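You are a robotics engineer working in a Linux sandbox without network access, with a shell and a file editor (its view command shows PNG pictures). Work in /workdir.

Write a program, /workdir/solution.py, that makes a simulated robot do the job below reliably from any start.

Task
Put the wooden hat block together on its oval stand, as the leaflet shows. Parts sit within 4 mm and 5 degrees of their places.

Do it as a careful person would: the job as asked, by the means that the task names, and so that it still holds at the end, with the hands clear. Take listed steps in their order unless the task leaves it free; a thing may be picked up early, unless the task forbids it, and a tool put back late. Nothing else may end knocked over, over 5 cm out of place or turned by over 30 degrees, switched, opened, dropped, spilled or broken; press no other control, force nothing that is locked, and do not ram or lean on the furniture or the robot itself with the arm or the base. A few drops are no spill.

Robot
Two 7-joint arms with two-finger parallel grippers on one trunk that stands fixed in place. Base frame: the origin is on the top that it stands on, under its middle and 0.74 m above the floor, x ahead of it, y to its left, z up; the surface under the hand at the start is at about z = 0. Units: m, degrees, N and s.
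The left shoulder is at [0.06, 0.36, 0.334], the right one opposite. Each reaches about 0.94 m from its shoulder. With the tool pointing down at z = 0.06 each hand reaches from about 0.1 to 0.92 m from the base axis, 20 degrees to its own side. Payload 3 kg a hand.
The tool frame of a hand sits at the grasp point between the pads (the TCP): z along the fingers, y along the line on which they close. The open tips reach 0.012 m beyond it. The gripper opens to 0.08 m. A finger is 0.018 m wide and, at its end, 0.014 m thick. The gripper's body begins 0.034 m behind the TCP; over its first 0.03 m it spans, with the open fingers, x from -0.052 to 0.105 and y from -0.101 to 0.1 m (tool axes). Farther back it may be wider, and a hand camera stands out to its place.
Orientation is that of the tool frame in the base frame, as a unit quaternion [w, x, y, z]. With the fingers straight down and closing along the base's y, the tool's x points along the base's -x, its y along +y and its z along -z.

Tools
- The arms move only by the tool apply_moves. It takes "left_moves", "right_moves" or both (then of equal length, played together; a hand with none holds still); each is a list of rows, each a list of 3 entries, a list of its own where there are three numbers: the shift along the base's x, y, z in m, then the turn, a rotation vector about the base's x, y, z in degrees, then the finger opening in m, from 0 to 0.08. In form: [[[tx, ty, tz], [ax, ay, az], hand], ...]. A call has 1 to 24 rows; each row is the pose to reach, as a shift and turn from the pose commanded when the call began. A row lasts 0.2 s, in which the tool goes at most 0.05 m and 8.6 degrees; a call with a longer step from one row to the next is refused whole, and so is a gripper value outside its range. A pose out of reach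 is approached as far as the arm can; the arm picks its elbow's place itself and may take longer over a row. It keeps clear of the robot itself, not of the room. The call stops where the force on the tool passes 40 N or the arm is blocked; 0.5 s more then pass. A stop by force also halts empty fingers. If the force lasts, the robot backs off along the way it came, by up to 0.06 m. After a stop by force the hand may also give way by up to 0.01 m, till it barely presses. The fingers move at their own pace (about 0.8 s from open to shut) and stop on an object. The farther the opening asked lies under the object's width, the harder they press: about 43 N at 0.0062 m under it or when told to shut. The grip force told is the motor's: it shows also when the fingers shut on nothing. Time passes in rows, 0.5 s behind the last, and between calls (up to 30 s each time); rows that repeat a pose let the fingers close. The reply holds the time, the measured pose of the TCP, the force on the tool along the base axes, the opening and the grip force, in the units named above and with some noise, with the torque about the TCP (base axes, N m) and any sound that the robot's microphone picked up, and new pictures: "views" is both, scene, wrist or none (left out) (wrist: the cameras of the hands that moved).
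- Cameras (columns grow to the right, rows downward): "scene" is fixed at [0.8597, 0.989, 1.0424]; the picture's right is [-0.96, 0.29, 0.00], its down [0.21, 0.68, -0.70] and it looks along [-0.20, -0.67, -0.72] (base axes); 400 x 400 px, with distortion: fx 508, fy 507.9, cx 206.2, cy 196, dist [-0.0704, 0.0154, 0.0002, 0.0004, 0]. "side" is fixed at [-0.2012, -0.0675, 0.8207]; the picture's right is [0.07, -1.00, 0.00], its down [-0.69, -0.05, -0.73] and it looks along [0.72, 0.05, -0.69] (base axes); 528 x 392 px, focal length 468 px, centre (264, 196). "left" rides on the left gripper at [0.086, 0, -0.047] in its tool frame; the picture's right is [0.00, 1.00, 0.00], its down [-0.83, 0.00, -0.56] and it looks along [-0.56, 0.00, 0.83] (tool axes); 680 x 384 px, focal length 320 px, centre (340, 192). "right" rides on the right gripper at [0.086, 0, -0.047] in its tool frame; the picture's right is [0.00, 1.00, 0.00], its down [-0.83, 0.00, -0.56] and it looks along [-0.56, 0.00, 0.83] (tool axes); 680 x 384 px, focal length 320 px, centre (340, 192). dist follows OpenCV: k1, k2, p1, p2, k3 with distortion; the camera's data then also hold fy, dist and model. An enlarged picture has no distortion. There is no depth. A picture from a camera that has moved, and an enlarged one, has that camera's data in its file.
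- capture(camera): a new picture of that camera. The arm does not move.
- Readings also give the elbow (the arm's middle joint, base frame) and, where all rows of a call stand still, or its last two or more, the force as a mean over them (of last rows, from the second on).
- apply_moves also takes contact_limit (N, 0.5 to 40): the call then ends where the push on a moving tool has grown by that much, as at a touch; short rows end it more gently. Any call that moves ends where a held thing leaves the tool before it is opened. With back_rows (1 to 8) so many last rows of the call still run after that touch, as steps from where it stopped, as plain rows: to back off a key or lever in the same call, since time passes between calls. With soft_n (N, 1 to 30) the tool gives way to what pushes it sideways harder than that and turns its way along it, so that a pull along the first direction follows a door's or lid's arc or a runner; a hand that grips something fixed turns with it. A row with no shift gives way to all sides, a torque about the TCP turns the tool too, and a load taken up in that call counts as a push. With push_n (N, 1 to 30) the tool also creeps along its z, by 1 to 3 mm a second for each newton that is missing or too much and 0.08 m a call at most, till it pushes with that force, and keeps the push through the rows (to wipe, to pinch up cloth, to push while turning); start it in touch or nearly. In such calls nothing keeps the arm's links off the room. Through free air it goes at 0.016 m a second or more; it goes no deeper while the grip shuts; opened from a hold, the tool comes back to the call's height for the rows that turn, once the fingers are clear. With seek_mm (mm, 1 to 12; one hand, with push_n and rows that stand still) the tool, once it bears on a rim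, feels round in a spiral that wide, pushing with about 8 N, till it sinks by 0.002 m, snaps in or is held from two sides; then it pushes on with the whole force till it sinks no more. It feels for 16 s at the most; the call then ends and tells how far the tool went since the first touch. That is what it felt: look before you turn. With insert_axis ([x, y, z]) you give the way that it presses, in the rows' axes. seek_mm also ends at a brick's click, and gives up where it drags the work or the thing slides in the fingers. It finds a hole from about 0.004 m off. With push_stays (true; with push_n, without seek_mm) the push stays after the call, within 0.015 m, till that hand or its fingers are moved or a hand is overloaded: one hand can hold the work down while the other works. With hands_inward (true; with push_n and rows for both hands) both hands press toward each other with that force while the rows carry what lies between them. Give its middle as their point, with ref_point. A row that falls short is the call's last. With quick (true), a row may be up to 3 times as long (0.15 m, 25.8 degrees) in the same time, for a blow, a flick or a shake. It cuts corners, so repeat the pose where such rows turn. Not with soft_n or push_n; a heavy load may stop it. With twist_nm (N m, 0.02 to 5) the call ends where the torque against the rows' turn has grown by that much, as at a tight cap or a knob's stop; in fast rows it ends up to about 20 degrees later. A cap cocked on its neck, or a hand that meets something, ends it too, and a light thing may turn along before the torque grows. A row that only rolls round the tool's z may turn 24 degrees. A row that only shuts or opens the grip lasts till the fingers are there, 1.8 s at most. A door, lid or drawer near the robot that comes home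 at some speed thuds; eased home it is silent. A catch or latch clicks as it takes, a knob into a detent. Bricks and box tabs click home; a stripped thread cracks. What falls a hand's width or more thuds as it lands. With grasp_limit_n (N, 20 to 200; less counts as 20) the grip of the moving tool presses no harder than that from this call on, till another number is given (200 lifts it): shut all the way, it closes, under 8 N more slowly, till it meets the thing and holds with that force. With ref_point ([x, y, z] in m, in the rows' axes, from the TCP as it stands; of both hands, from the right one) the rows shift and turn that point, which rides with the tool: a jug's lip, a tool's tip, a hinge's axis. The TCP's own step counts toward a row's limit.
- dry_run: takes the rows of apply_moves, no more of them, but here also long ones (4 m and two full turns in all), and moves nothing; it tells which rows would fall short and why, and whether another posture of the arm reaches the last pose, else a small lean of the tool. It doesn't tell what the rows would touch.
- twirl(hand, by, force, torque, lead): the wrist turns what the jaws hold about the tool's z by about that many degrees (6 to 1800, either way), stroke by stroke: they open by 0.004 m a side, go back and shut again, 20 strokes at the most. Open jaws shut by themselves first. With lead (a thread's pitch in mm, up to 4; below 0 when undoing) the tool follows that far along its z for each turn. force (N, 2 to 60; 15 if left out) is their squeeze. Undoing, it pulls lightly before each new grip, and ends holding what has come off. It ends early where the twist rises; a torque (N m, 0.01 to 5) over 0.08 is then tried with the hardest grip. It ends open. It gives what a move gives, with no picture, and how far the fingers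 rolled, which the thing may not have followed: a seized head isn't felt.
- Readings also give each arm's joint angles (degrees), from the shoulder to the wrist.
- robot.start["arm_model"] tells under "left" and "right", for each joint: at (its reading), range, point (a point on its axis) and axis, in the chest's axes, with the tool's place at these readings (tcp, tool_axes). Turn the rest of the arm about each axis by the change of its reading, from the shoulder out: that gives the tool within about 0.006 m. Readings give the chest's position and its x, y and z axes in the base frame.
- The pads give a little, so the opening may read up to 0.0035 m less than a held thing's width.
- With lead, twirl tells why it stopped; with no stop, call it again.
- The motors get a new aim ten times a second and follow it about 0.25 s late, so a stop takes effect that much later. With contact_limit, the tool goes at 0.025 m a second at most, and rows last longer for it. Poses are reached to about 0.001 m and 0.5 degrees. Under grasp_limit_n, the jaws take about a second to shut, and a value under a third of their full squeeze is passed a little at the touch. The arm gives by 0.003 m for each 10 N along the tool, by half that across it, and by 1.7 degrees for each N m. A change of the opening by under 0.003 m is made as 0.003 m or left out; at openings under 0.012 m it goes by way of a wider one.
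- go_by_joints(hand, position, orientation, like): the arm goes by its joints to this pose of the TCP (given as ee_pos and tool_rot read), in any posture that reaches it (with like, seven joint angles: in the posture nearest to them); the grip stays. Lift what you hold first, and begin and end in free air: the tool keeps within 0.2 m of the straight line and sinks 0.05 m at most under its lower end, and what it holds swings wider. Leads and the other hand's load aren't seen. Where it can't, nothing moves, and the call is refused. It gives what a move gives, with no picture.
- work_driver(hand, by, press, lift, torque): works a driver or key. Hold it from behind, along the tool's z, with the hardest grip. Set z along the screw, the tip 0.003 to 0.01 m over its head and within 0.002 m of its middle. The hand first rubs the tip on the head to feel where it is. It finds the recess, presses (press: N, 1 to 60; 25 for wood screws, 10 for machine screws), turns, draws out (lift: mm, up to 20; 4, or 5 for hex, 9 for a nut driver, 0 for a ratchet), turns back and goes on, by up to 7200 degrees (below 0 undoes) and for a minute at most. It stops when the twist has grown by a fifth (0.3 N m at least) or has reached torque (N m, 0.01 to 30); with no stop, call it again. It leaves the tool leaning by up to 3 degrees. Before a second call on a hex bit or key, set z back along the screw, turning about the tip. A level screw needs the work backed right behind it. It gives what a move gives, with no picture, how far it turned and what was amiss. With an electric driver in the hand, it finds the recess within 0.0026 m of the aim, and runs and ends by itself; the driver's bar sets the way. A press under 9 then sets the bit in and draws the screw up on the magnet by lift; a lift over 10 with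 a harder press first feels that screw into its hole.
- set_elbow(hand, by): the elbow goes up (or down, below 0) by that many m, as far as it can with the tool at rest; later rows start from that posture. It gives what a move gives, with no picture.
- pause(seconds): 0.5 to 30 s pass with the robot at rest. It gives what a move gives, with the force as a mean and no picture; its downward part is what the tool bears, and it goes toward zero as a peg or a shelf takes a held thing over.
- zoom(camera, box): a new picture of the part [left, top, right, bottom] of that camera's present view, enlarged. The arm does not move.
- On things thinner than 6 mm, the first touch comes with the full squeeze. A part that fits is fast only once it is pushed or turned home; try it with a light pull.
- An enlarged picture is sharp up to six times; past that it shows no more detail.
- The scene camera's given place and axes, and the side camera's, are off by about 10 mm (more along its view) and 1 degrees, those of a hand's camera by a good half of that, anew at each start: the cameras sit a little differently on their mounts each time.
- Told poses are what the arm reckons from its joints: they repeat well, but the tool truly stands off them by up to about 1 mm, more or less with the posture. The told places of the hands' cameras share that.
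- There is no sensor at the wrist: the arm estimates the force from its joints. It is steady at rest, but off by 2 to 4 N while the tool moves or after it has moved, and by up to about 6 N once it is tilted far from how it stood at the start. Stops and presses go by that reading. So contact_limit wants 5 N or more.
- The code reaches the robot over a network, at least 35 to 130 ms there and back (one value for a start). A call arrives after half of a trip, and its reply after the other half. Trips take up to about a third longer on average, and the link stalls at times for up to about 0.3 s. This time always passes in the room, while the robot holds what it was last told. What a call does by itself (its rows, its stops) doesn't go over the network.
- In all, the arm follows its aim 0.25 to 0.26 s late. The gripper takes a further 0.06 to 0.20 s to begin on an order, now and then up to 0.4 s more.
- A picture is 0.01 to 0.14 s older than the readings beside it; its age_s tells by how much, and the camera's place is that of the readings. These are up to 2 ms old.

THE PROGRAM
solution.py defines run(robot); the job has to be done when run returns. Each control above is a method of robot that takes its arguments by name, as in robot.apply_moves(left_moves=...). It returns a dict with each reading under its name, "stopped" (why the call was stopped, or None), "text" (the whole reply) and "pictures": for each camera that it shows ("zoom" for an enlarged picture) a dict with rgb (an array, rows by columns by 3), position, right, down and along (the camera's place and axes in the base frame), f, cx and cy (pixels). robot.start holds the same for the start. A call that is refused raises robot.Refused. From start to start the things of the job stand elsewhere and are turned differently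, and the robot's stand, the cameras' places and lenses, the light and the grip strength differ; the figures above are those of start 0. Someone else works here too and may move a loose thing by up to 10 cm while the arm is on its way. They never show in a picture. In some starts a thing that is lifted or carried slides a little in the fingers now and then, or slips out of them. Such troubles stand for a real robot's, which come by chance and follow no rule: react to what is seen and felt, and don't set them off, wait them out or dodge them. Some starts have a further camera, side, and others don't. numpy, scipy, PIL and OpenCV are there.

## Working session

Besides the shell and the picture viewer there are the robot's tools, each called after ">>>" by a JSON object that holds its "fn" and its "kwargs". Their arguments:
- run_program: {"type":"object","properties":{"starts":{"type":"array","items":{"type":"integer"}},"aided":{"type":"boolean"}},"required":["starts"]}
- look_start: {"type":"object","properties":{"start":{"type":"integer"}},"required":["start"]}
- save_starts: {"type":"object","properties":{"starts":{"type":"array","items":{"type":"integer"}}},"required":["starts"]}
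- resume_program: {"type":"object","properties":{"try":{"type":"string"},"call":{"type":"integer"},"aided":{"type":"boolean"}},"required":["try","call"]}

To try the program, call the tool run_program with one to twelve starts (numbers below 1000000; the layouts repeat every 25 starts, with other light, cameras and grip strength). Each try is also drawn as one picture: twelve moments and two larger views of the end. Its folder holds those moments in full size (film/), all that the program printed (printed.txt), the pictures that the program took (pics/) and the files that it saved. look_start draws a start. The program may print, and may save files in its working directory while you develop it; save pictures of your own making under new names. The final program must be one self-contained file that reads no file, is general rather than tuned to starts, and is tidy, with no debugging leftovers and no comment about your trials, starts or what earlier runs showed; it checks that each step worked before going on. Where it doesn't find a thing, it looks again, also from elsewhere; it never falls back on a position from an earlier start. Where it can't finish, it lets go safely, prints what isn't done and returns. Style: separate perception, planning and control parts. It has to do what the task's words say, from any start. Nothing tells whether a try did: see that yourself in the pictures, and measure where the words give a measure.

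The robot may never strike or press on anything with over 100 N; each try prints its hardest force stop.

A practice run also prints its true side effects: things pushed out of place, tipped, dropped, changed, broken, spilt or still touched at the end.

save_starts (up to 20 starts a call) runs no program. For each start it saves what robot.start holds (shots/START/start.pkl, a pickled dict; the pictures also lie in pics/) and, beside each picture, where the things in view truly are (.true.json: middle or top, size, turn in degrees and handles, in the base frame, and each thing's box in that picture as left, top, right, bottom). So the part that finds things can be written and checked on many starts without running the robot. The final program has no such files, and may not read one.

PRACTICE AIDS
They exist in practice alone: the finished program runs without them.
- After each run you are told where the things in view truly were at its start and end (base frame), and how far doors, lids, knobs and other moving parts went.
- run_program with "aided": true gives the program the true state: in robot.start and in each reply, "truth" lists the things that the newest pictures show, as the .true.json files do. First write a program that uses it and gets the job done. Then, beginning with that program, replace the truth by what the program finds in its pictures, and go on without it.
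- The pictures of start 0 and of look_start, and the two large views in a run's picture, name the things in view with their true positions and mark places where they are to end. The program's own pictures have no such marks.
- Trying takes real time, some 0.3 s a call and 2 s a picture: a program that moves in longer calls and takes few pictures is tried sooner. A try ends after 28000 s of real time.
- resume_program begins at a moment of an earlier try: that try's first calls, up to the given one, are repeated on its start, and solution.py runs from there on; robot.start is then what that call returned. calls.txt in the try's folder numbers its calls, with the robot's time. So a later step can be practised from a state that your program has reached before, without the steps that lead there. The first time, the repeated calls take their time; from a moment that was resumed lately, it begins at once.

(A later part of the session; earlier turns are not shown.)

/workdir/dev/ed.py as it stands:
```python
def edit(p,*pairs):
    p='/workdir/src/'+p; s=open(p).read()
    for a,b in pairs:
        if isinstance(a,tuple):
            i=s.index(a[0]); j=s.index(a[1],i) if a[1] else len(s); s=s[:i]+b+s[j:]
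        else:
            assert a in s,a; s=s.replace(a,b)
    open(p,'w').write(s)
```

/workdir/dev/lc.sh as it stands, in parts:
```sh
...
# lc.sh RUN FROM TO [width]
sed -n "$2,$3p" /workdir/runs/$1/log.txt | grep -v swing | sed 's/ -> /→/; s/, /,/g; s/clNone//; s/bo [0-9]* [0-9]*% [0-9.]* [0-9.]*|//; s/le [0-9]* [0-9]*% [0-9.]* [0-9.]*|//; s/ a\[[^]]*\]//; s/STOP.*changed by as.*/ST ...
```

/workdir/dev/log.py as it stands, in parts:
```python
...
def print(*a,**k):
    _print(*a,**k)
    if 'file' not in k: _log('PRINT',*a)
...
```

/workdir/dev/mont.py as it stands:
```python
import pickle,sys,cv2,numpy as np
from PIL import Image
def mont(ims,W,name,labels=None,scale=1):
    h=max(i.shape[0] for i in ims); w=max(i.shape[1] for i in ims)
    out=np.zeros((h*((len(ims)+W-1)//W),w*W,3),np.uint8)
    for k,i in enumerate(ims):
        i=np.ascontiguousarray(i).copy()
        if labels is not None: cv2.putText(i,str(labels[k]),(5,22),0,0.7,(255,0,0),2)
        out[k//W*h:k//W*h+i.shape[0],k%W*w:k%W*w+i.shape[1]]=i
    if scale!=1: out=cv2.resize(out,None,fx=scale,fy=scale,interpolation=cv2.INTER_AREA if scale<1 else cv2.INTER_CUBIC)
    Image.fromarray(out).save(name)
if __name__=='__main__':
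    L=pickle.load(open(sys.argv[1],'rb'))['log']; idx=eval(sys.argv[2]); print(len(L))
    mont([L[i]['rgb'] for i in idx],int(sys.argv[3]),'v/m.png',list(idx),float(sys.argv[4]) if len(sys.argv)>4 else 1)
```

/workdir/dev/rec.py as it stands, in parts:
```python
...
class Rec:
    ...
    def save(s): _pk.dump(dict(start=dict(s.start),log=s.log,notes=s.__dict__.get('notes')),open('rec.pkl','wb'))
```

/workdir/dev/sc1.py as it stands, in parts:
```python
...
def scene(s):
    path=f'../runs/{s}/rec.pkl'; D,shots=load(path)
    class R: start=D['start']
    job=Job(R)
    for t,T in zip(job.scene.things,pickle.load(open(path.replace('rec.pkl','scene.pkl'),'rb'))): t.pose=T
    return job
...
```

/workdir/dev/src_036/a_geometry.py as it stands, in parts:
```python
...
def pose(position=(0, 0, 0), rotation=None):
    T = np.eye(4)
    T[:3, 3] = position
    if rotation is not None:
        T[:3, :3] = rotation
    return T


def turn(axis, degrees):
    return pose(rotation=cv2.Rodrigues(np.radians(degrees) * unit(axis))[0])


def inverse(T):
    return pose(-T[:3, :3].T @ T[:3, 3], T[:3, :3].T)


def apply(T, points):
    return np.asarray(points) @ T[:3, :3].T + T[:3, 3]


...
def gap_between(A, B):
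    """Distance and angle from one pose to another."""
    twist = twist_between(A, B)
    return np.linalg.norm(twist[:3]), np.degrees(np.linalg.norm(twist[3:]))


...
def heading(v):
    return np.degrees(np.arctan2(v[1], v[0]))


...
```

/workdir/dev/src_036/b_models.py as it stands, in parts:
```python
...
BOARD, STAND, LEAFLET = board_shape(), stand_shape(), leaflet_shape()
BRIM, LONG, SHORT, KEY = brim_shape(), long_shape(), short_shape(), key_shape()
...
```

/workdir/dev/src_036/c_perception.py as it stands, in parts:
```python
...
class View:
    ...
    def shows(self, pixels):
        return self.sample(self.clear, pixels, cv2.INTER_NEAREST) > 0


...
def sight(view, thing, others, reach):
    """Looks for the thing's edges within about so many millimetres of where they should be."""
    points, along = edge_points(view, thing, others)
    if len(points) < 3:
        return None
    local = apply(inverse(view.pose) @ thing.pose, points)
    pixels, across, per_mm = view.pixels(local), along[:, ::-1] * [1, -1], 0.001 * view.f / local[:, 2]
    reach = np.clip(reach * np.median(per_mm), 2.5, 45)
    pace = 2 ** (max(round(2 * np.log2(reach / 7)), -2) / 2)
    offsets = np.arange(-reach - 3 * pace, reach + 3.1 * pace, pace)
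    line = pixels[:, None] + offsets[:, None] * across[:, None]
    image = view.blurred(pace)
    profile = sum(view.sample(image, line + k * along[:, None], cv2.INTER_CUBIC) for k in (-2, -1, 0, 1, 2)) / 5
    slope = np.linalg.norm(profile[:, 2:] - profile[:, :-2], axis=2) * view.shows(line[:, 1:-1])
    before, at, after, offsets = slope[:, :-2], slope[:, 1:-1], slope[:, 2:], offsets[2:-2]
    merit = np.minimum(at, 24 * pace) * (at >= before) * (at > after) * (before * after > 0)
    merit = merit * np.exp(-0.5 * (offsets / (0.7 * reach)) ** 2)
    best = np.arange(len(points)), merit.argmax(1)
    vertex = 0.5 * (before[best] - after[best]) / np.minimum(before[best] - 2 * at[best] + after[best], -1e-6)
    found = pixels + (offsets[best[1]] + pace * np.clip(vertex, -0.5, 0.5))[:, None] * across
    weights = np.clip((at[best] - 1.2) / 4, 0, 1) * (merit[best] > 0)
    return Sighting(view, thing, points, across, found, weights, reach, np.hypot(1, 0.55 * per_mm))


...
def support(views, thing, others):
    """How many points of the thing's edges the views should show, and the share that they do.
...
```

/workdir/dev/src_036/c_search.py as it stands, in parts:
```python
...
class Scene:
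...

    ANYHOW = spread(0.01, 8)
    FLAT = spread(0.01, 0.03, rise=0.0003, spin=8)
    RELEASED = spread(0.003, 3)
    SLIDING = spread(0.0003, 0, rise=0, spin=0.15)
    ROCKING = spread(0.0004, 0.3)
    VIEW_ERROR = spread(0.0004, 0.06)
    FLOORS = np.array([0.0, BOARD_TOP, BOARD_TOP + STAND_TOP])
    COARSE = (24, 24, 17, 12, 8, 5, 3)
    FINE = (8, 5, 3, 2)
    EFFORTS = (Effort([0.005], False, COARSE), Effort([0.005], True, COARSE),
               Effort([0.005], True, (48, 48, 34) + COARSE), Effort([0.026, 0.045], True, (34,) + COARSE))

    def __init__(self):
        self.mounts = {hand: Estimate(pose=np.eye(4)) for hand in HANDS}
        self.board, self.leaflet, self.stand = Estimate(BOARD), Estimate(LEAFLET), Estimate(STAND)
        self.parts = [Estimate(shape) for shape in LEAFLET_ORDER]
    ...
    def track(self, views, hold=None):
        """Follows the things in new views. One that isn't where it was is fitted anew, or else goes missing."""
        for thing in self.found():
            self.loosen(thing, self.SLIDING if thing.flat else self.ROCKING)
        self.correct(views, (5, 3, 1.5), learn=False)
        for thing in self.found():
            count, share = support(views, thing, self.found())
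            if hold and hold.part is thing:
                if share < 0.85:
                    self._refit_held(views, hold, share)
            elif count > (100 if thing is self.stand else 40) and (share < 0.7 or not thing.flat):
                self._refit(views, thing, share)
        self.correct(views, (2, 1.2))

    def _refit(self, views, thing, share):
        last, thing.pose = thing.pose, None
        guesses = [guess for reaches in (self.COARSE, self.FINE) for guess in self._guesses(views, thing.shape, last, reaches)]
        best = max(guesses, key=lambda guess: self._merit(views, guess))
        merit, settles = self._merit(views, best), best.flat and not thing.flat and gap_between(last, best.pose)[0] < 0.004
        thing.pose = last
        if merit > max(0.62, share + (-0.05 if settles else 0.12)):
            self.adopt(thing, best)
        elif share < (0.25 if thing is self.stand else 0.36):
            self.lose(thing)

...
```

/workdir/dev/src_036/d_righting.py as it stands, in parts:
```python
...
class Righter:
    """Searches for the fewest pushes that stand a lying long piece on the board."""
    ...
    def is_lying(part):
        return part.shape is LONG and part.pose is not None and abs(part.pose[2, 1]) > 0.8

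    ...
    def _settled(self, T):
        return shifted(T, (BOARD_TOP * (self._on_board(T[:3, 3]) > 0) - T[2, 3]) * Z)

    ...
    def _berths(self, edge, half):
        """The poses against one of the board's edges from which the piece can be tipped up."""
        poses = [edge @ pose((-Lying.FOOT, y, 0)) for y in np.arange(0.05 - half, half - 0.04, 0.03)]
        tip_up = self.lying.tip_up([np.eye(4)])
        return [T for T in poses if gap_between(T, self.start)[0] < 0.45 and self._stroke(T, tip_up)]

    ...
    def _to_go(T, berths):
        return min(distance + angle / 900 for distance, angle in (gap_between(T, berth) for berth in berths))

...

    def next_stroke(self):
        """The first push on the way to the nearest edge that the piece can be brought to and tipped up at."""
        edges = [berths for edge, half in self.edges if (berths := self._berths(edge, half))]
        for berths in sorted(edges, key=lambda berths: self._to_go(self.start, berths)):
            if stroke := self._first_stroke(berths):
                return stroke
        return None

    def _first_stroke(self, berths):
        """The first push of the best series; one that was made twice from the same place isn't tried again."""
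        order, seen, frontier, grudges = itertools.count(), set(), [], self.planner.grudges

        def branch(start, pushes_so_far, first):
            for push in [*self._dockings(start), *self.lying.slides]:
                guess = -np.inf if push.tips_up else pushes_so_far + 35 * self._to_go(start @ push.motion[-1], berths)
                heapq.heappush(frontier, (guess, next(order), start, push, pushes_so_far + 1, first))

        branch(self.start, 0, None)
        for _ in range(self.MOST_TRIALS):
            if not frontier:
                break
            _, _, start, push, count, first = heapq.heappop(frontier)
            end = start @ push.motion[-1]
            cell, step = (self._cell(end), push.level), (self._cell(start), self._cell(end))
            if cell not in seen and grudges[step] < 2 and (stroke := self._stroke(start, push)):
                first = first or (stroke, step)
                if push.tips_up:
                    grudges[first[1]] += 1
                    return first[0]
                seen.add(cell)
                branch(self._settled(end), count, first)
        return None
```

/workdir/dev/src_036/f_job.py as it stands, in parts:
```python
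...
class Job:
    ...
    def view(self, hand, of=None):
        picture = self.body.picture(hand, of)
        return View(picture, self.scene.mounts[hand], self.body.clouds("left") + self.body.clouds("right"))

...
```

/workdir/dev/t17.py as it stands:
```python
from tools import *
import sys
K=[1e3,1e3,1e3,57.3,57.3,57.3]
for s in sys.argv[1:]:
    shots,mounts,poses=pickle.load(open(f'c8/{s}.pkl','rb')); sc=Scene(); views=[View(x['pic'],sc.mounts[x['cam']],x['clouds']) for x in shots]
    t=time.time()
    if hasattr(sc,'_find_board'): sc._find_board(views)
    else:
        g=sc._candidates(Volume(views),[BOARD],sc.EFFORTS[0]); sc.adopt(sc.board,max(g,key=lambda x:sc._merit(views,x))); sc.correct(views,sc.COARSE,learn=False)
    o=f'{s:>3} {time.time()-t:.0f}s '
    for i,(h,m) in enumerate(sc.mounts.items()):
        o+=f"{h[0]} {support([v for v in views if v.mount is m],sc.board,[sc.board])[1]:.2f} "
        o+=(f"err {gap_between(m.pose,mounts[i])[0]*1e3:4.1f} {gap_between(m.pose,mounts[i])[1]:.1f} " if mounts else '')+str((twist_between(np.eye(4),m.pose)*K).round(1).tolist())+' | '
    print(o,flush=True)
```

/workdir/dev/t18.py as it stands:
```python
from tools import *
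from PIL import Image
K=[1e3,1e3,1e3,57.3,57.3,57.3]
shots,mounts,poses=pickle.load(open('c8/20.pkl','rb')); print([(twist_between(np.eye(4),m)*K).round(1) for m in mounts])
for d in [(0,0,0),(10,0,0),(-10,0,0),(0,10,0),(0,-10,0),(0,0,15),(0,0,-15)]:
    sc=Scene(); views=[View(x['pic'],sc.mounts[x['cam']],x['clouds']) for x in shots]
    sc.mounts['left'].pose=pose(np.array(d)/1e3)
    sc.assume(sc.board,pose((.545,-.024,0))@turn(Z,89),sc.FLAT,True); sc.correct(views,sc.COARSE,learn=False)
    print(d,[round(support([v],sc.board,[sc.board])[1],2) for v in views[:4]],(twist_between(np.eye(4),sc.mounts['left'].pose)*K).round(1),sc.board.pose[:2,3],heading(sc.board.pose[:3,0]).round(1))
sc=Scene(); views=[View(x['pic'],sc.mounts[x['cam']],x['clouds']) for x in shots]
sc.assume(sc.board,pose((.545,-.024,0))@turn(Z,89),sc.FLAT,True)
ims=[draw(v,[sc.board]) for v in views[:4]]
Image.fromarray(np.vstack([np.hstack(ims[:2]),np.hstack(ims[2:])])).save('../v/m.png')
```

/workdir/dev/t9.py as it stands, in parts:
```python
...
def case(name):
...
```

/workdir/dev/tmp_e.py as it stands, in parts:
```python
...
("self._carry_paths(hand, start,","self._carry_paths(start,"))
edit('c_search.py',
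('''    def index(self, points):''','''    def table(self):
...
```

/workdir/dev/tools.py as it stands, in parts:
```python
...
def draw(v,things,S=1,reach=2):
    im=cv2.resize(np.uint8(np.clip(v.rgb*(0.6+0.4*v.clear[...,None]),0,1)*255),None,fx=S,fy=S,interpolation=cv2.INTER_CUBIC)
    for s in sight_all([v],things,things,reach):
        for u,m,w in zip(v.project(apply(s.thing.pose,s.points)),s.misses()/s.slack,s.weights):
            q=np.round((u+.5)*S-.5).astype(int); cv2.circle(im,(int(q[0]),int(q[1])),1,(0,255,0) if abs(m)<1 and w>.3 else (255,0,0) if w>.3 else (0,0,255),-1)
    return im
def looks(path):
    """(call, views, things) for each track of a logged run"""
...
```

View /workdir/v/m.png

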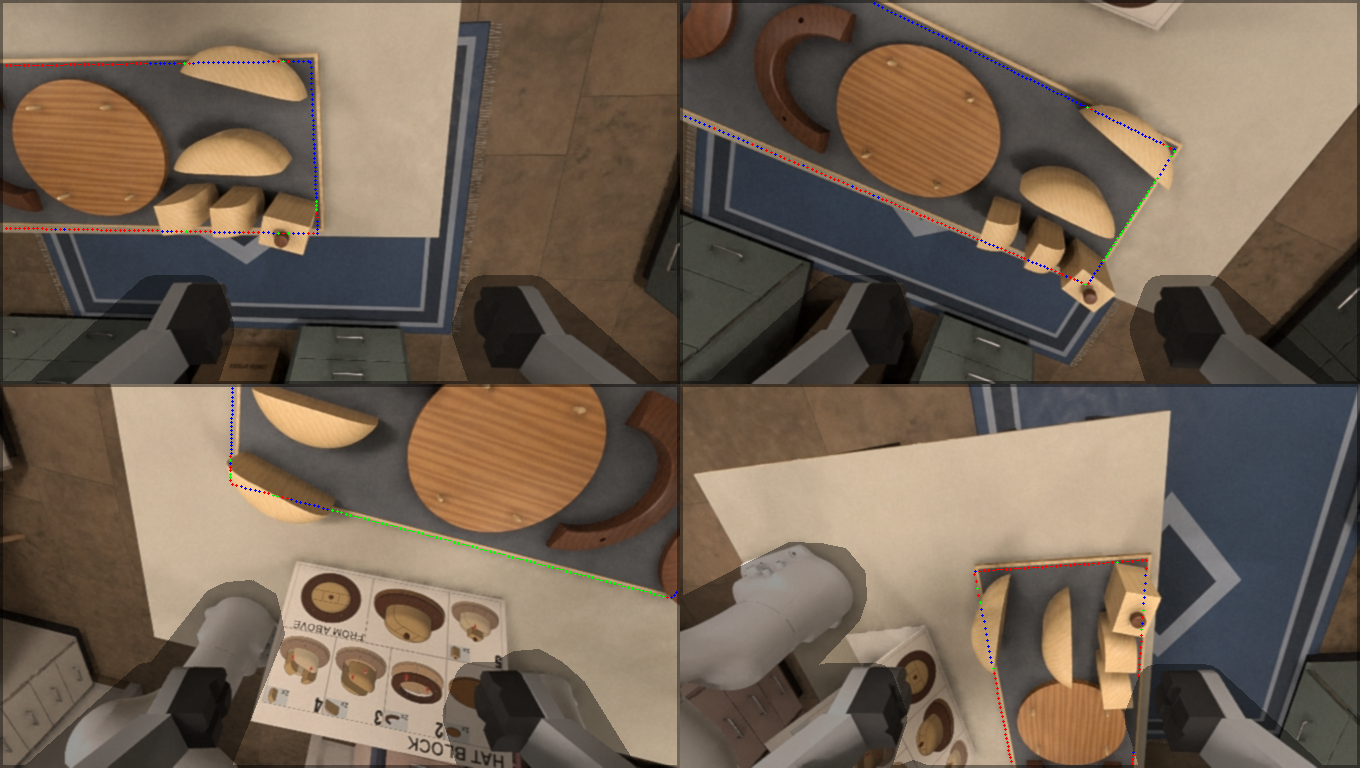

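```bash
cd /workdir/dev; export OMP_NUM_THREADS=1 OPENBLAS_NUM_THREADS=1; python - <<'E'
from ed import edit
edit('c_perception.py',
("""    slope = np.linalg.norm(profile[:, 2:] - profile[:, :-2], axis=2) * view.shows(line[:, 1:-1])
""","""    change = profile[:, 2:] - profile[:, :-2]
    slope = np.linalg.norm(change, axis=2) * view.shows(line[:, 1:-1])
"""),
("""    merit = merit * np.exp(-0.5 * (offsets / (0.7 * reach)) ** 2)
""","""    merit = merit * np.exp(-0.5 * (offsets / (0.7 * reach)) ** 2)
    if thing.shape is BOARD:
        # The felt is darker inward; the table's edge, which may run right beside it, is darker outward.
        merit *= change[:, 1:-1, 0] < 0
"""))
E
python build.py rec.py log.py; A="0 1 2 3 4 5 6 7 8 9 10 11 12"; B="13 14 15 16 17 18 19 20 21 22 23 24 26"; python t17.py $A > o1.txt 2>&1 & python t17.py $B > o2.txt 2>&1; wait; cat o1.txt o2.txt | sed 's/\[[^]]*\]//g' | paste - - ; grep "^ 20" o2.txt; python t18.py
```

```text
  0 1s l 0.83 err  2.8 0.2  | r 0.77 err  3.9 0.4  | 	  1 1s l 0.80 err  2.6 0.1  | r 0.77 err  3.9 0.3  | 
  2 1s l 0.76 err  4.8 0.4  | r 0.82 err  3.9 0.1  | 	  3 1s l 0.80 err  4.4 0.2  | r 0.76 err  2.9 0.3  | 
  4 1s l 0.75 err  1.8 0.2  | r 0.82 err  4.7 0.4  | 	  5 1s l 0.81 err  2.4 0.2  | r 0.84 err  2.9 0.3  | 
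  6 1s l 0.83 err  3.3 0.3  | r 0.91 err  3.4 0.3  | 	  7 1s l 0.79 err  4.6 0.4  | r 0.86 err  4.2 0.2  | 
  8 1s l 0.84 err  4.0 0.4  | r 0.89 err  3.3 0.3  | 	  9 1s l 0.81 err  2.5 0.2  | r 0.87 err  3.4 0.2  | 
 10 1s l 0.82 err  2.5 0.2  | r 0.84 err  3.7 0.4  | 	 11 1s l 0.80 err  3.1 0.3  | r 0.90 err  4.2 0.3  | 
 12 1s l 0.75 err  5.9 0.6  | r 0.84 err  4.3 0.3  | 	 13 1s l 0.76 err  1.7 0.1  | r 0.83 err  4.4 0.4  | 
 14 1s l 0.80 err  5.3 0.4  | r 0.87 err  3.7 0.1  | 	 15 1s l 0.70 err  2.1 0.1  | r 0.85 err  2.7 0.1  | 
 16 1s l 0.89 err  4.4 0.4  | r 0.93 err  3.1 0.2  | 	 17 1s l 0.81 err  2.6 0.1  | r 0.85 err  4.0 0.3  | 
 18 1s l 0.75 err  3.1 0.3  | r 0.74 err  2.6 0.1  | 	 19 1s l 0.84 err  5.8 0.6  | r 0.94 err  3.0 0.2  | 
 20 1s l 0.77 err 26.6 2.4  | r 0.83 err  2.4 0.3  | 	 21 1s l 0.80 err  2.3 0.2  | r 0.88 err  3.9 0.4  | 
 22 1s l 0.83 err  2.3 0.3  | r 0.96 err  3.9 0.3  | 	 23 1s l 0.79 err  2.8 0.2  | r 0.89 err  5.3 0.5  | 
 24 1s l 0.75 err  3.9 0.4  | r 0.90 err  3.2 0.3  | 	 26 1s l 0.79  | r 0.77  | 
 20 1s l 0.77 err 26.6 2.4 [-2.6, 1.3, -6.4, -0.5, -0.4, -0.4] | r 0.83 err  2.4 0.3 [-6.0, -3.0, -2.7, -0.6, -0.5, 0.9] | 
[array([-20.6,  10.4,  10.9,   0.9,   1.4,   0.2]), array([-4.9, -0.9, -3.1, -0.4, -0.6,  1. ])]
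(0, 0, 0) [np.float64(0.75), np.float64(0.76), np.float64(0.77), np.float64(0.8)] [-2.5  1.5 -6.9 -0.5 -0.4 -0.4] [ 0.546 -0.025] 89.4
(10, 0, 0) [np.float64(0.74), np.float64(0.76), np.float64(0.77), np.float64(0.79)] [-1.9  1.5 -6.7 -0.5 -0.5 -0.4] [ 0.546 -0.025] 89.4
(-10, 0, 0) [np.float64(0.74), np.float64(0.76), np.float64(0.77), np.float64(0.8)] [-3.1  1.6 -7.1 -0.5 -0.4 -0.4] [ 0.546 -0.025] 89.4
(0, 10, 0) [np.float64(0.75), np.float64(0.75), np.float64(0.78), np.float64(0.81)] [-2.6  3.1 -7.1 -0.3 -0.4 -0.4] [ 0.546 -0.025] 89.4
(0, -10, 0) [np.float64(0.74), np.float64(0.75), np.float64(0.77), np.float64(0.8)] [-2.4 -0.  -6.8 -0.6 -0.4 -0.4] [ 0.546 -0.025] 89.4
(0, 0, 15) [np.float64(0.75), np.float64(0.76), np.float64(0.77), np.float64(0.8)] [-2.2  1.4 -6.6 -0.5 -0.5 -0.4] [ 0.546 -0.025] 89.4
(0, 0, -15) [np.float64(0.74), np.float64(0.76), np.float64(0.77), np.float64(0.8)] [-2.9  1.7 -7.3 -0.4 -0.4 -0.4] [ 0.546 -0.025] 89.4
```

```bash
cd /workdir/dev; for s in 12 21 23 24; do echo "== $s"; grep -B3 "no longer" ../runs/036_start$s/log.txt | grep -v "^--\|PRINT\|swing" | sed 's/bo [0-9]* [0-9]*% [0-9.]* [0-9.]*|//; s/le [0-9]* [0-9]*% [0-9.]* [0-9.]*|//; s/ a\[[^]]*\]//; s/, /,/g' | cut -c1-150; done
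```

```text
== 12
  track 1v 0.2s st 151 92% 0.9 0.0|br 193 76% 0.4 0.4|br 237 69% 0.2 0.0|
#23 t62 l 5r d[0.6,-0.2,-123.7] o56 cl12.0 -> [520.8,-173.9,86.4] F[-0.4,0.2,0.7] w56.0  
  track 1v 0.3s st 115 93% 0.6 0.0|br 98 79% 0.4 0.4|br LOST|
  track 1v 0.2s st 78 69% 0.4 0.0|br 118 50% 0.2 0.1|sh 111 90% 0.7 0.3|ke 178 91% 1.5 0.1|
#169 t323 l 3r d[-0.9,-0.8,-63.0] o68 cl12.0 -> [617.0,352.8,147.0] F[-1.5,-0.1,1.1] w68.4  
  track 1v 0.5s st 91 65% 0.4 0.1|br LOST|sh 160 90% 0.2 0.1|ke 179 91% 0.3 0.0|
== 21
  track 1v 0.3s st 116 82% 0.0 0.0|br 156 55% 0.1 0.0|br 19 65% 0.1 0.0|lo 61 83% 0.1 0.2|sh 116 94% 1.0 0.1|sh 99 92% 0.4 0.1|
#127 t234 l 3r d[-0.4,-0.7,-63.2] o68 cl12.0 -> [632.1,218.6,146.4] F[-0.2,-0.2,1.4] w68.0  
  track 1v 0.5s st 72 80% 0.2 0.0|br LOST|lo LOST|sh 173 96% 0.1 0.0|sh 54 95% 0.2 0.2|
== 23
  track 1v 0.4s st 110 69% 0.2 0.0|br 250 71% 0.7 0.0|br 147 83% 0.4 0.1|
#48 t105 r 5r d[-0.6,0.0,-124.1] o56 cl12.0 -> [547.7,-405.9,85.6] F[0.6,0.6,1.0] w55.7  
  track 1v 0.3s br LOST|
#145 t277 l 3r d[0.0,0.0,0.0] o0 clNone -> [669.1,188.4,86.5] F[0.7,1.3,0.9] w53.4  
#146 t278 l 2r d[0.0,0.0,12.0] o0 clNone -> [668.8,188.3,98.3] F[-0.1,0.2,-1.7] w53.4  
  track 1v 0.2s st 115 47% 0.3 0.1|br LOST|br 16 4% 0.1 0.0|lo 24 1% 0.1 0.0|*sh 94 98% 1.3 0.6|sh 88 98% 0.3 0.3|
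== 24
  track 1v 0.9s st 43 97% 0.4 0.0|*br 156 47% 2.7 0.6|br 78 68% 0.4 0.2|lo 60 89% 0.6 0.0|
#53 t119 r 2r d[-1.8,0.7,-13.8] o0 cl12.0 -> [475.0,136.0,77.7] F[-0.5,0.0,-0.7] w42.6  
  track 1v 0.7s st 82 54% 0.1 0.0|*br 139 57% 1.0 2.7|br LOST|lo 54 91% 0.3 0.1|
  track 1v 0.9s st 42 95% 0.0 0.1|*br 151 53% 1.0 0.9|br 83 56% 0.7 1.0|lo 64 79% 0.2 0.0|
#67 t141 r 2r d[-0.3,0.2,-19.6] o0 cl12.0 -> [473.7,135.7,78.7] F[-0.4,0.6,0.0] w42.6  
  track 1v 1.3s st 73 60% 0.2 0.0|*br 140 63% 1.1 1.3|br LOST|lo 55 88% 0.1 0.0|
  track 1v 1.4s st 42 97% 0.0 0.0|*br 159 51% 0.5 0.2|br 80 56% 0.4 0.1|lo 63 77% 0.1 0.0|
#90 t185 r 2r d[1.1,0.4,-17.5] o0 cl12.0 -> [475.2,136.3,79.6] F[0.3,0.9,-0.8] w42.6  
  track 1v 2.0s st 83 52% 0.1 0.0|*br 149 49% 2.1 2.3|br LOST|lo 54 85% 0.1 0.0|
  track 1v 0.2s st 77 71% 0.5 0.0|br 116 53% 0.2 0.0|sh 107 91% 0.1 0.0|
#228 t412 l 3r d[-0.0,0.4,-63.4] o68 cl12.0 -> [568.6,294.4,146.4] F[-0.7,1.0,1.2] w68.3  
  track 1v 0.2s st 84 64% 0.3 0.0|br LOST|sh 154 87% 0.1 0.1|
```

```bash
cd /workdir/dev; export OMP_NUM_THREADS=1 OPENBLAS_NUM_THREADS=1; cat > t19.py <<'E'
from tools import *
from PIL import Image
import sys
ims=[]
for a in sys.argv[1:]:
    run,call=a.split(':'); Ls=looks(run); i=[k for k,l in enumerate(Ls) if l[0]>=int(call)][0]
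    vs=Ls[i][1](); things=Ls[i][2]; things=things+[t for t in Ls[i-1][2] if not any(t.shape is u.shape and gap_between(t.pose,u.pose)[0]<.03 for u in things)]
    print(a,[(t.shape.name[:2],c,round(s,2)) for t in things for c,s in [support(vs,t,things)] if c>15])
    ims.append(draw(vs[0],things))
ims+=[0*ims[0]]*(len(ims)%2)
Image.fromarray(np.vstack([np.hstack(ims[i:i+2]) for i in range(0,len(ims),2)])).save('../v/m.png')
E
python t19.py 036_start12:24 036_start12:170 036_start21:128 036_start23:49 036_start23:147 036_start24:54
```

```text
036_start12:24 [('bo', 106, np.float64(0.83)), ('st', 115, np.float64(0.93)), ('br', 98, np.float64(0.79)), ('br', 339, np.float64(0.03))]
036_start12:170 [('bo', 125, np.float64(1.0)), ('st', 91, np.float64(0.65)), ('sh', 160, np.float64(0.9)), ('ke', 179, np.float64(0.91)), ('br', 82, np.float64(0.24))]
036_start21:128 [('bo', 42, np.float64(0.98)), ('st', 68, np.float64(0.84)), ('sh', 173, np.float64(0.96)), ('sh', 54, np.float64(0.95)), ('br', 77, np.float64(0.35))]
036_start23:49 [('bo', 135, np.float64(1.0)), ('br', 299, np.float64(0.06))]
036_start23:147 [('st', 88, np.float64(0.58)), ('sh', 94, np.float64(0.98)), ('sh', 88, np.float64(0.98)), ('br', 88, np.float64(0.27))]
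036_start24:54 [('st', 46, np.float64(0.95)), ('br', 139, np.float64(0.57)), ('lo', 54, np.float64(0.91)), ('br', 45, np.float64(0.36))]
```

View /workdir/v/m.png

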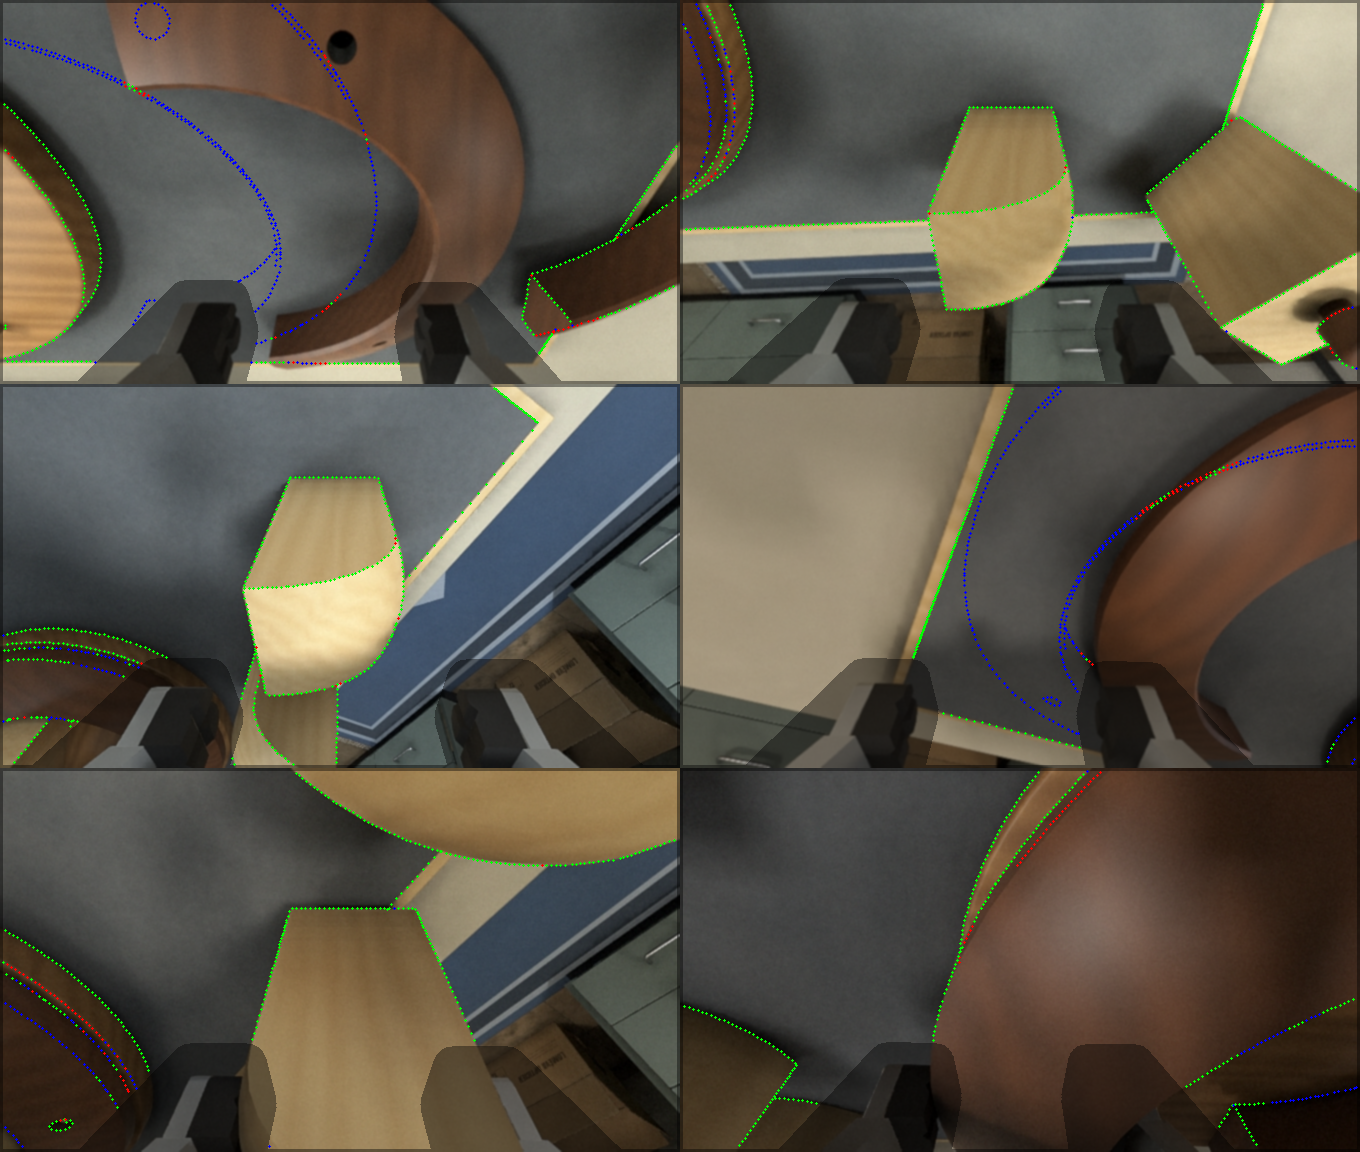

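```bash
cd /workdir/dev; export OMP_NUM_THREADS=1 OPENBLAS_NUM_THREADS=1; python - <<'E'
from ed import edit
edit('c_search.py',
("""            elif count > (100 if thing is self.stand else 40) and (share < 0.7 or not thing.flat):""",
 """            elif count > (100 if thing.shape in self.FAINT else 40) and (share < 0.7 or not thing.flat):"""),
("""        elif share < (0.25 if thing is self.stand else 0.36):""","""        elif share < (0.25 if thing.shape in self.FAINT else 0.36):"""),
("""    COARSE = (24,""","""    # Dark wood, whose edges often don't show.
    FAINT = (STAND, BRIM)
    COARSE = (24,"""))
E
grep STROKE ../runs/036_start8/log.txt | cut -c7-120; for s in 8 16 22 23; do echo == $s; grep -B1 -A0 "slipped" ../runs/036_start$s/log.txt | grep "^#" | sed 's/ a\[[^]]*\]//; s/, /,/g; s/the held.*//' | cut -c1-140; grep PLAN ../runs/036_start$s/log.txt | grep -v None | sed 's/, /,/g; s/ q .*//; s/grasp [^ ]* //' | cut -c5-110; done
```

```text
 238s [0.279, 0.378, 0.0] -6 CD right 6 [0.268, 0.261, 0.042] z[-0.0, 0.0, -1.0] => [0.285, 0.438, 0.025] -6
 139s [0.285, 0.435, 0.0] -6 CD left 6 [0.198, 0.488, 0.038] z[-0.1, -0.8, -0.6] => [0.298, 0.43, 0.025] -42
 54s [0.299, 0.419, 0.0] -30 CD right 6 [0.249, 0.316, 0.042] z[0.0, 0.0, -1.0] => [0.311, 0.441, 0.025] -30
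 37s [0.307, 0.443, 0.0] -26 CD left 6 [0.402, 0.456, 0.039] z[-0.3, -0.1, -1.0] => [0.303, 0.445, 0.025] -12
 13s [0.3, 0.443, 0.0] -11 CD left 6 [0.39, 0.489, 0.037] z[-0.3, -0.2, -1.0] => [0.297, 0.444, 0.025] 4
 7s [0.294, 0.442, 0.0] 6 CD left 6 [0.287, 0.563, 0.04] z[-0.6, -0.1, -0.8] => [0.3, 0.382, 0.025] 6
 125s [0.293, 0.38, 0.0] -1 CD left 6 [0.202, 0.425, 0.038] z[-0.0, -0.8, -0.6] => [0.306, 0.375, 0.025] -37
 38s [0.306, 0.364, 0.0] -23 CD left 6 [0.399, 0.378, 0.04] z[-0.5, -0.2, -0.8] => [0.297, 0.365, 0.025] 13
 10s [0.291, 0.363, 0.0] 12 CD left 6 [0.262, 0.472, 0.038] z[-0.4, -0.6, -0.6] => [0.304, 0.305, 0.025] 12
 9s [0.303, 0.31, 0.0] 13 CD right 6 [0.394, 0.266, 0.042] z[0.0, 0.0, -1.0] => [0.3, 0.309, 0.025] -1
 79s [0.298, 0.311, 0.0] -1 CD right 6 [0.381, 0.357, 0.044] z[0.2, 0.2, -1.0] => [0.294, 0.31, 0.025] 13
 31s [0.291, 0.31, 0.0] 11 CD left 6 [0.264, 0.42, 0.038] z[-0.4, -0.6, -0.6] => [0.302, 0.251, 0.025] 11
 10s [0.303, 0.256, 0.0] 13 CD right 6 [0.215, 0.263, 0.047] z[-0.2, -0.3, -1.0] => [0.309, 0.257, 0.025] -3
 7s [0.312, 0.254, 0.0] 0 CD right 6 [0.32, 0.14, 0.042] z[0.0, 0.0, -1.0] => [0.312, 0.314, 0.025] 0
 5s [0.313, 0.314, 0.0] -1 CD right TIP [0.223, 0.323, 0.046] z[-0.3, 0.0, -1.0] => [0.373, 0.313, 0.06] -2
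== 8
#431 t1208 l 20r d[-86.4,-131.6,124.4] o0 clNone -> [498.9,250.8,146.9] F[0.4,0.7,-1.4] w14.3 STOP stopped in row 11 (left hand): 
#451 t1248 l 20r d[-51.9,-140.9,125.2] o0 clNone -> [614.1,245.6,158.2] F[0.9,0.8,-0.8] w0.0 STOP stopped in row 15 (left hand): 
 22.7s left br at [0.507,-0.136,0.012] lean 0 seat True [0.511,0.006,0.027]
 7.4s right br at [0.502,-0.332,0.012] lean 0 seat True [0.515,0.137,0.027]
 0.3s left lo at [0.464,0.392,0.012] lean 0 seat True [0.462,0.074,0.027]
 0.8s right lo at [0.372,0.312,0.011] lean 0 seat True [0.564,0.07,0.027]
 1.1s left sh at [0.603,0.26,0.012] lean 0 seat True [0.515,0.136,0.027]
 1.3s left sh at [0.634,0.348,0.012] lean 0 seat True [0.515,0.135,0.027]
 1.2s left sh at [0.607,0.236,0.011] lean 0 seat True [0.515,0.135,0.027]
 0.8s left sh at [0.526,0.257,0.011] lean 0 seat True [0.511,0.008,0.027]
 1.2s left ke at [0.591,0.459,0.011] lean 0 seat True [0.513,0.072,0.027]
== 16
#158 t305 l 20r d[-198.6,-114.6,73.6] o0 clNone -> [473.2,253.4,172.3] F[-1.2,-1.0,2.9] w23.5 STOP stopped in row 20 (left hand): 
 10.2s left br at [0.537,-0.133,0.012] lean 0 seat True [0.535,0.01,0.027]
 3.6s right br at [0.538,-0.258,0.011] lean 0 seat True [0.532,0.141,0.026]
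 0.5s right lo at [0.356,0.337,0.01] lean 0 seat True [0.483,0.075,0.026]
 1.3s left lo at [0.515,0.351,0.012] lean 0 seat True [0.584,0.077,0.026]
 1.7s left sh at [0.587,0.313,0.011] lean 0 seat True [0.533,0.14,0.026]
 0.6s left sh at [0.673,0.368,0.012] lean 0 seat True [0.535,0.012,0.026]
 10.7s right sh at [0.436,0.252,0.034] lean 83 seat False [0.502,-0.254,0.01]
 1.2s left sh at [0.501,-0.254,0.011] lean 0 seat True [0.535,0.012,0.026]
 1.5s left ke at [0.56,0.527,0.024] lean 35 seat False [0.549,0.434,0.01]
 1.3s left ke at [0.55,0.435,0.011] lean 0 seat True [0.534,0.076,0.026]
== 22
#29 t75 l 9r d[-3.4,140.5,54.6] o0 clNone -> [486.2,-169.4,92.4] F[-0.2,-1.4,0.4] w0.0 STOP stopped in row 4 (left hand): 
#74 t164 r 20r d[-49.4,-97.2,8.7] o0 clNone -> [486.8,-253.8,53.1] F[-0.5,3.4,13.5] w0.0 STOP stopped in row 6 (right hand): 
 4.7s left br at [0.485,-0.139,0.011] lean 0 seat True [0.482,0.003,0.026]
 4.2s right br at [0.488,-0.265,0.011] lean 0 seat True [0.483,0.004,0.026]
 5.7s right br at [0.484,-0.15,0.011] lean 0 seat True [0.48,0.135,0.026]
 3.1s right br at [0.467,-0.232,0.011] lean 0 seat True [0.48,0.136,0.026]
 1.1s left lo at [0.461,0.345,0.011] lean 0 seat True [0.431,0.069,0.026]
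 0.7s right lo at [0.327,0.36,0.011] lean 0 seat True [0.533,0.071,0.026]
 1.3s left sh at [0.54,0.264,0.011] lean 0 seat True [0.481,0.134,0.026]
 1.3s left sh at [0.632,0.269,0.011] lean 0 seat True [0.483,0.006,0.026]
 1.3s left ke at [0.572,0.449,0.011] lean 0 seat True [0.482,0.07,0.026]
== 23
#240 t453 l 20r d[-140.6,-187.2,7.8] o0 clNone -> [547.5,237.9,149.9] F[0.5,0.3,-0.8] w0.0 STOP stopped in row 8 (left hand): 
#260 t493 l 20r d[-85.2,-110.8,30.2] o0 clNone -> [503.7,180.5,170.5] F[1.4,-0.1,0.4] w0.0 STOP stopped in row 20 (left hand): 
 10.3s right br at [0.518,-0.241,0.011] lean 0 seat True [0.52,-0.098,0.027]
 1.9s right br at [0.516,-0.367,0.011] lean 0 seat True [0.522,0.034,0.026]
 2.0s right br at [0.505,-0.302,0.011] lean 0 seat True [0.522,0.034,0.026]
 0.6s left lo at [0.508,0.244,0.012] lean 0 seat True [0.469,-0.031,0.026]
 1.4s left lo at [0.36,0.28,0.011] lean 18 seat True [0.571,-0.033,0.026]
 1.7s left sh at [0.669,0.188,0.012] lean 0 seat True [0.519,-0.097,0.026]
 1.0s left sh at [0.629,0.272,0.012] lean 9 seat True [0.522,0.031,0.026]
 1.6s left ke at [0.645,0.368,0.012] lean 0 seat True [0.521,-0.033,0.026]
 2.4s left ke at [0.59,0.291,0.011] lean 0 seat True [0.521,-0.033,0.026]
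 2.0s left ke at [0.506,0.181,0.011] lean 0 seat True [0.521,-0.033,0.026]
```

```bash
cd /workdir/dev; export OMP_NUM_THREADS=1 OPENBLAS_NUM_THREADS=1; python - <<'E'
from ed import edit
edit('d_righting.py',
(("    def next_stroke(self):","    def _first_stroke("),'''    def next_stroke(self):
        """The first push toward the nearest edge where the piece can be tipped up; edges it had no way to come last."""
        grudges = self.planner.grudges
        edges = {i: berths for i, edge in enumerate(self.edges) if (berths := self._berths(*edge))}
        for i in sorted(edges, key=lambda i: (grudges["edge", i], self._to_go(self.start, edges[i]))):
            if stroke := self._first_stroke(edges[i]):
                return stroke
            grudges["edge", i] += 1
        return None

'''))
E
python build.py rec.py log.py; cat > t20.py <<'E'
from t9 import *
name,seed=sys.argv[1],int(sys.argv[2]); rng=np.random.default_rng(seed)
job=case(name); part=[p for p in job.scene.parts if Righter.is_lying(p)][0]; print(name,seed,end=': ')
for i in range(22):
    t=time.time(); R=Righter(job.planner,part); s=R.next_stroke()
    print(f'({R.start[0,3]*100:.0f},{R.start[1,3]*100:.0f},{heading(R.start[:3,0]):.0f}){s.hand[0] if s else "NONE"}{time.time()-t:.0f}',end=' ',flush=True)
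    if s is None or len(s.arc): break
    end=s.result@inverse(R.lying.rest); loc=inverse(R.start)@end; yaw=heading(loc[:3,0]); crown=apply(inverse(R.start),s.tools[0,:3,3])[0]<-.06
    if len(s.tools)==6:
        if crown and abs(yaw)>5: end=end@pose((0,np.sign(yaw)*.01*abs(yaw)/36,0))@turn(Z,-yaw*rng.uniform(.12,.38))
        end=end@pose(rng.normal(size=3)*[.003,.003,0])@turn(Z,rng.normal()*3)
    else: end=end@pose(rng.normal(size=3)*[0,.003,0])@pose((-.002,0,0))@turn(Z,rng.normal()*1.5)
    part.pose=R._settled(end)@R.lying.rest
print('UP' if s and len(s.arc) else 'FAIL',i+1)
E
(for s in 1 2 3; do python t20.py 019_start8:94 $s; done > o1.txt 2>&1 &) ; (for s in 1 2 3 4; do python t20.py 1 $s; done > o2.txt 2>&1 &); sleep 570; cat o1.txt; echo; cat o2.txt
```

```text
019_start8:94 1: (28,38,-5)r193 (29,44,-9)r32 (30,50,-8)l18 (30,49,-37)l23 (30,47,-62)l26 (30,47,-71)l13 (28,52,-71)l5 (33,54,-65)l8 (38,57,-63)l7 (40,54,-63)l6 (39,55,-98)l4 (45,55,-98)l4 UP 12
019_start8:94 2: (28,38,-5)r188 (28,44,-13)l27 
1 1: (32,23,0)r42 (32,29,-3)r12 (33,35,-2)r14 (33,41,-0)l11 (34,40,-29)r19 (36,45,-29)l18 (37,44,-47)r8 (37,45,-82)l4 (42,45,-75)l4 (42,44,-85)l3 UP 10
1 2: (32,23,0)r46 (32,28,-7)r12 (33,31,-5)r16 (34,37,-6)r15 (34,43,-6)l9 (34,42,-26)r16 (37,47,-29)l8 (37,45,-57)r5 (37,45,-90)l4 (43,45,-88)l3 UP 10
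1 3: (32,23,0)r40 (33,28,-1)r13 (33,34,-2)r24 (33,41,-3)l9 (33,39,-30)r11 (36,45,-30)l18 (36,44,-37)l5 (36,43,-68)r7 (36,44,-83)l4 (41,44,-86)l3 UP 10
1 4: (32,23,0)r44 (32,29,2)r9 (31,35,3)r25 (30,41,8)l8 (31,39,-26)r24 (31,39,-63)r12 (30,42,-97)r6 (31,48,-95)l4 (37,49,-99)l4 (43,47,-97)l3 (42,44,-88)l3 UP 11
```

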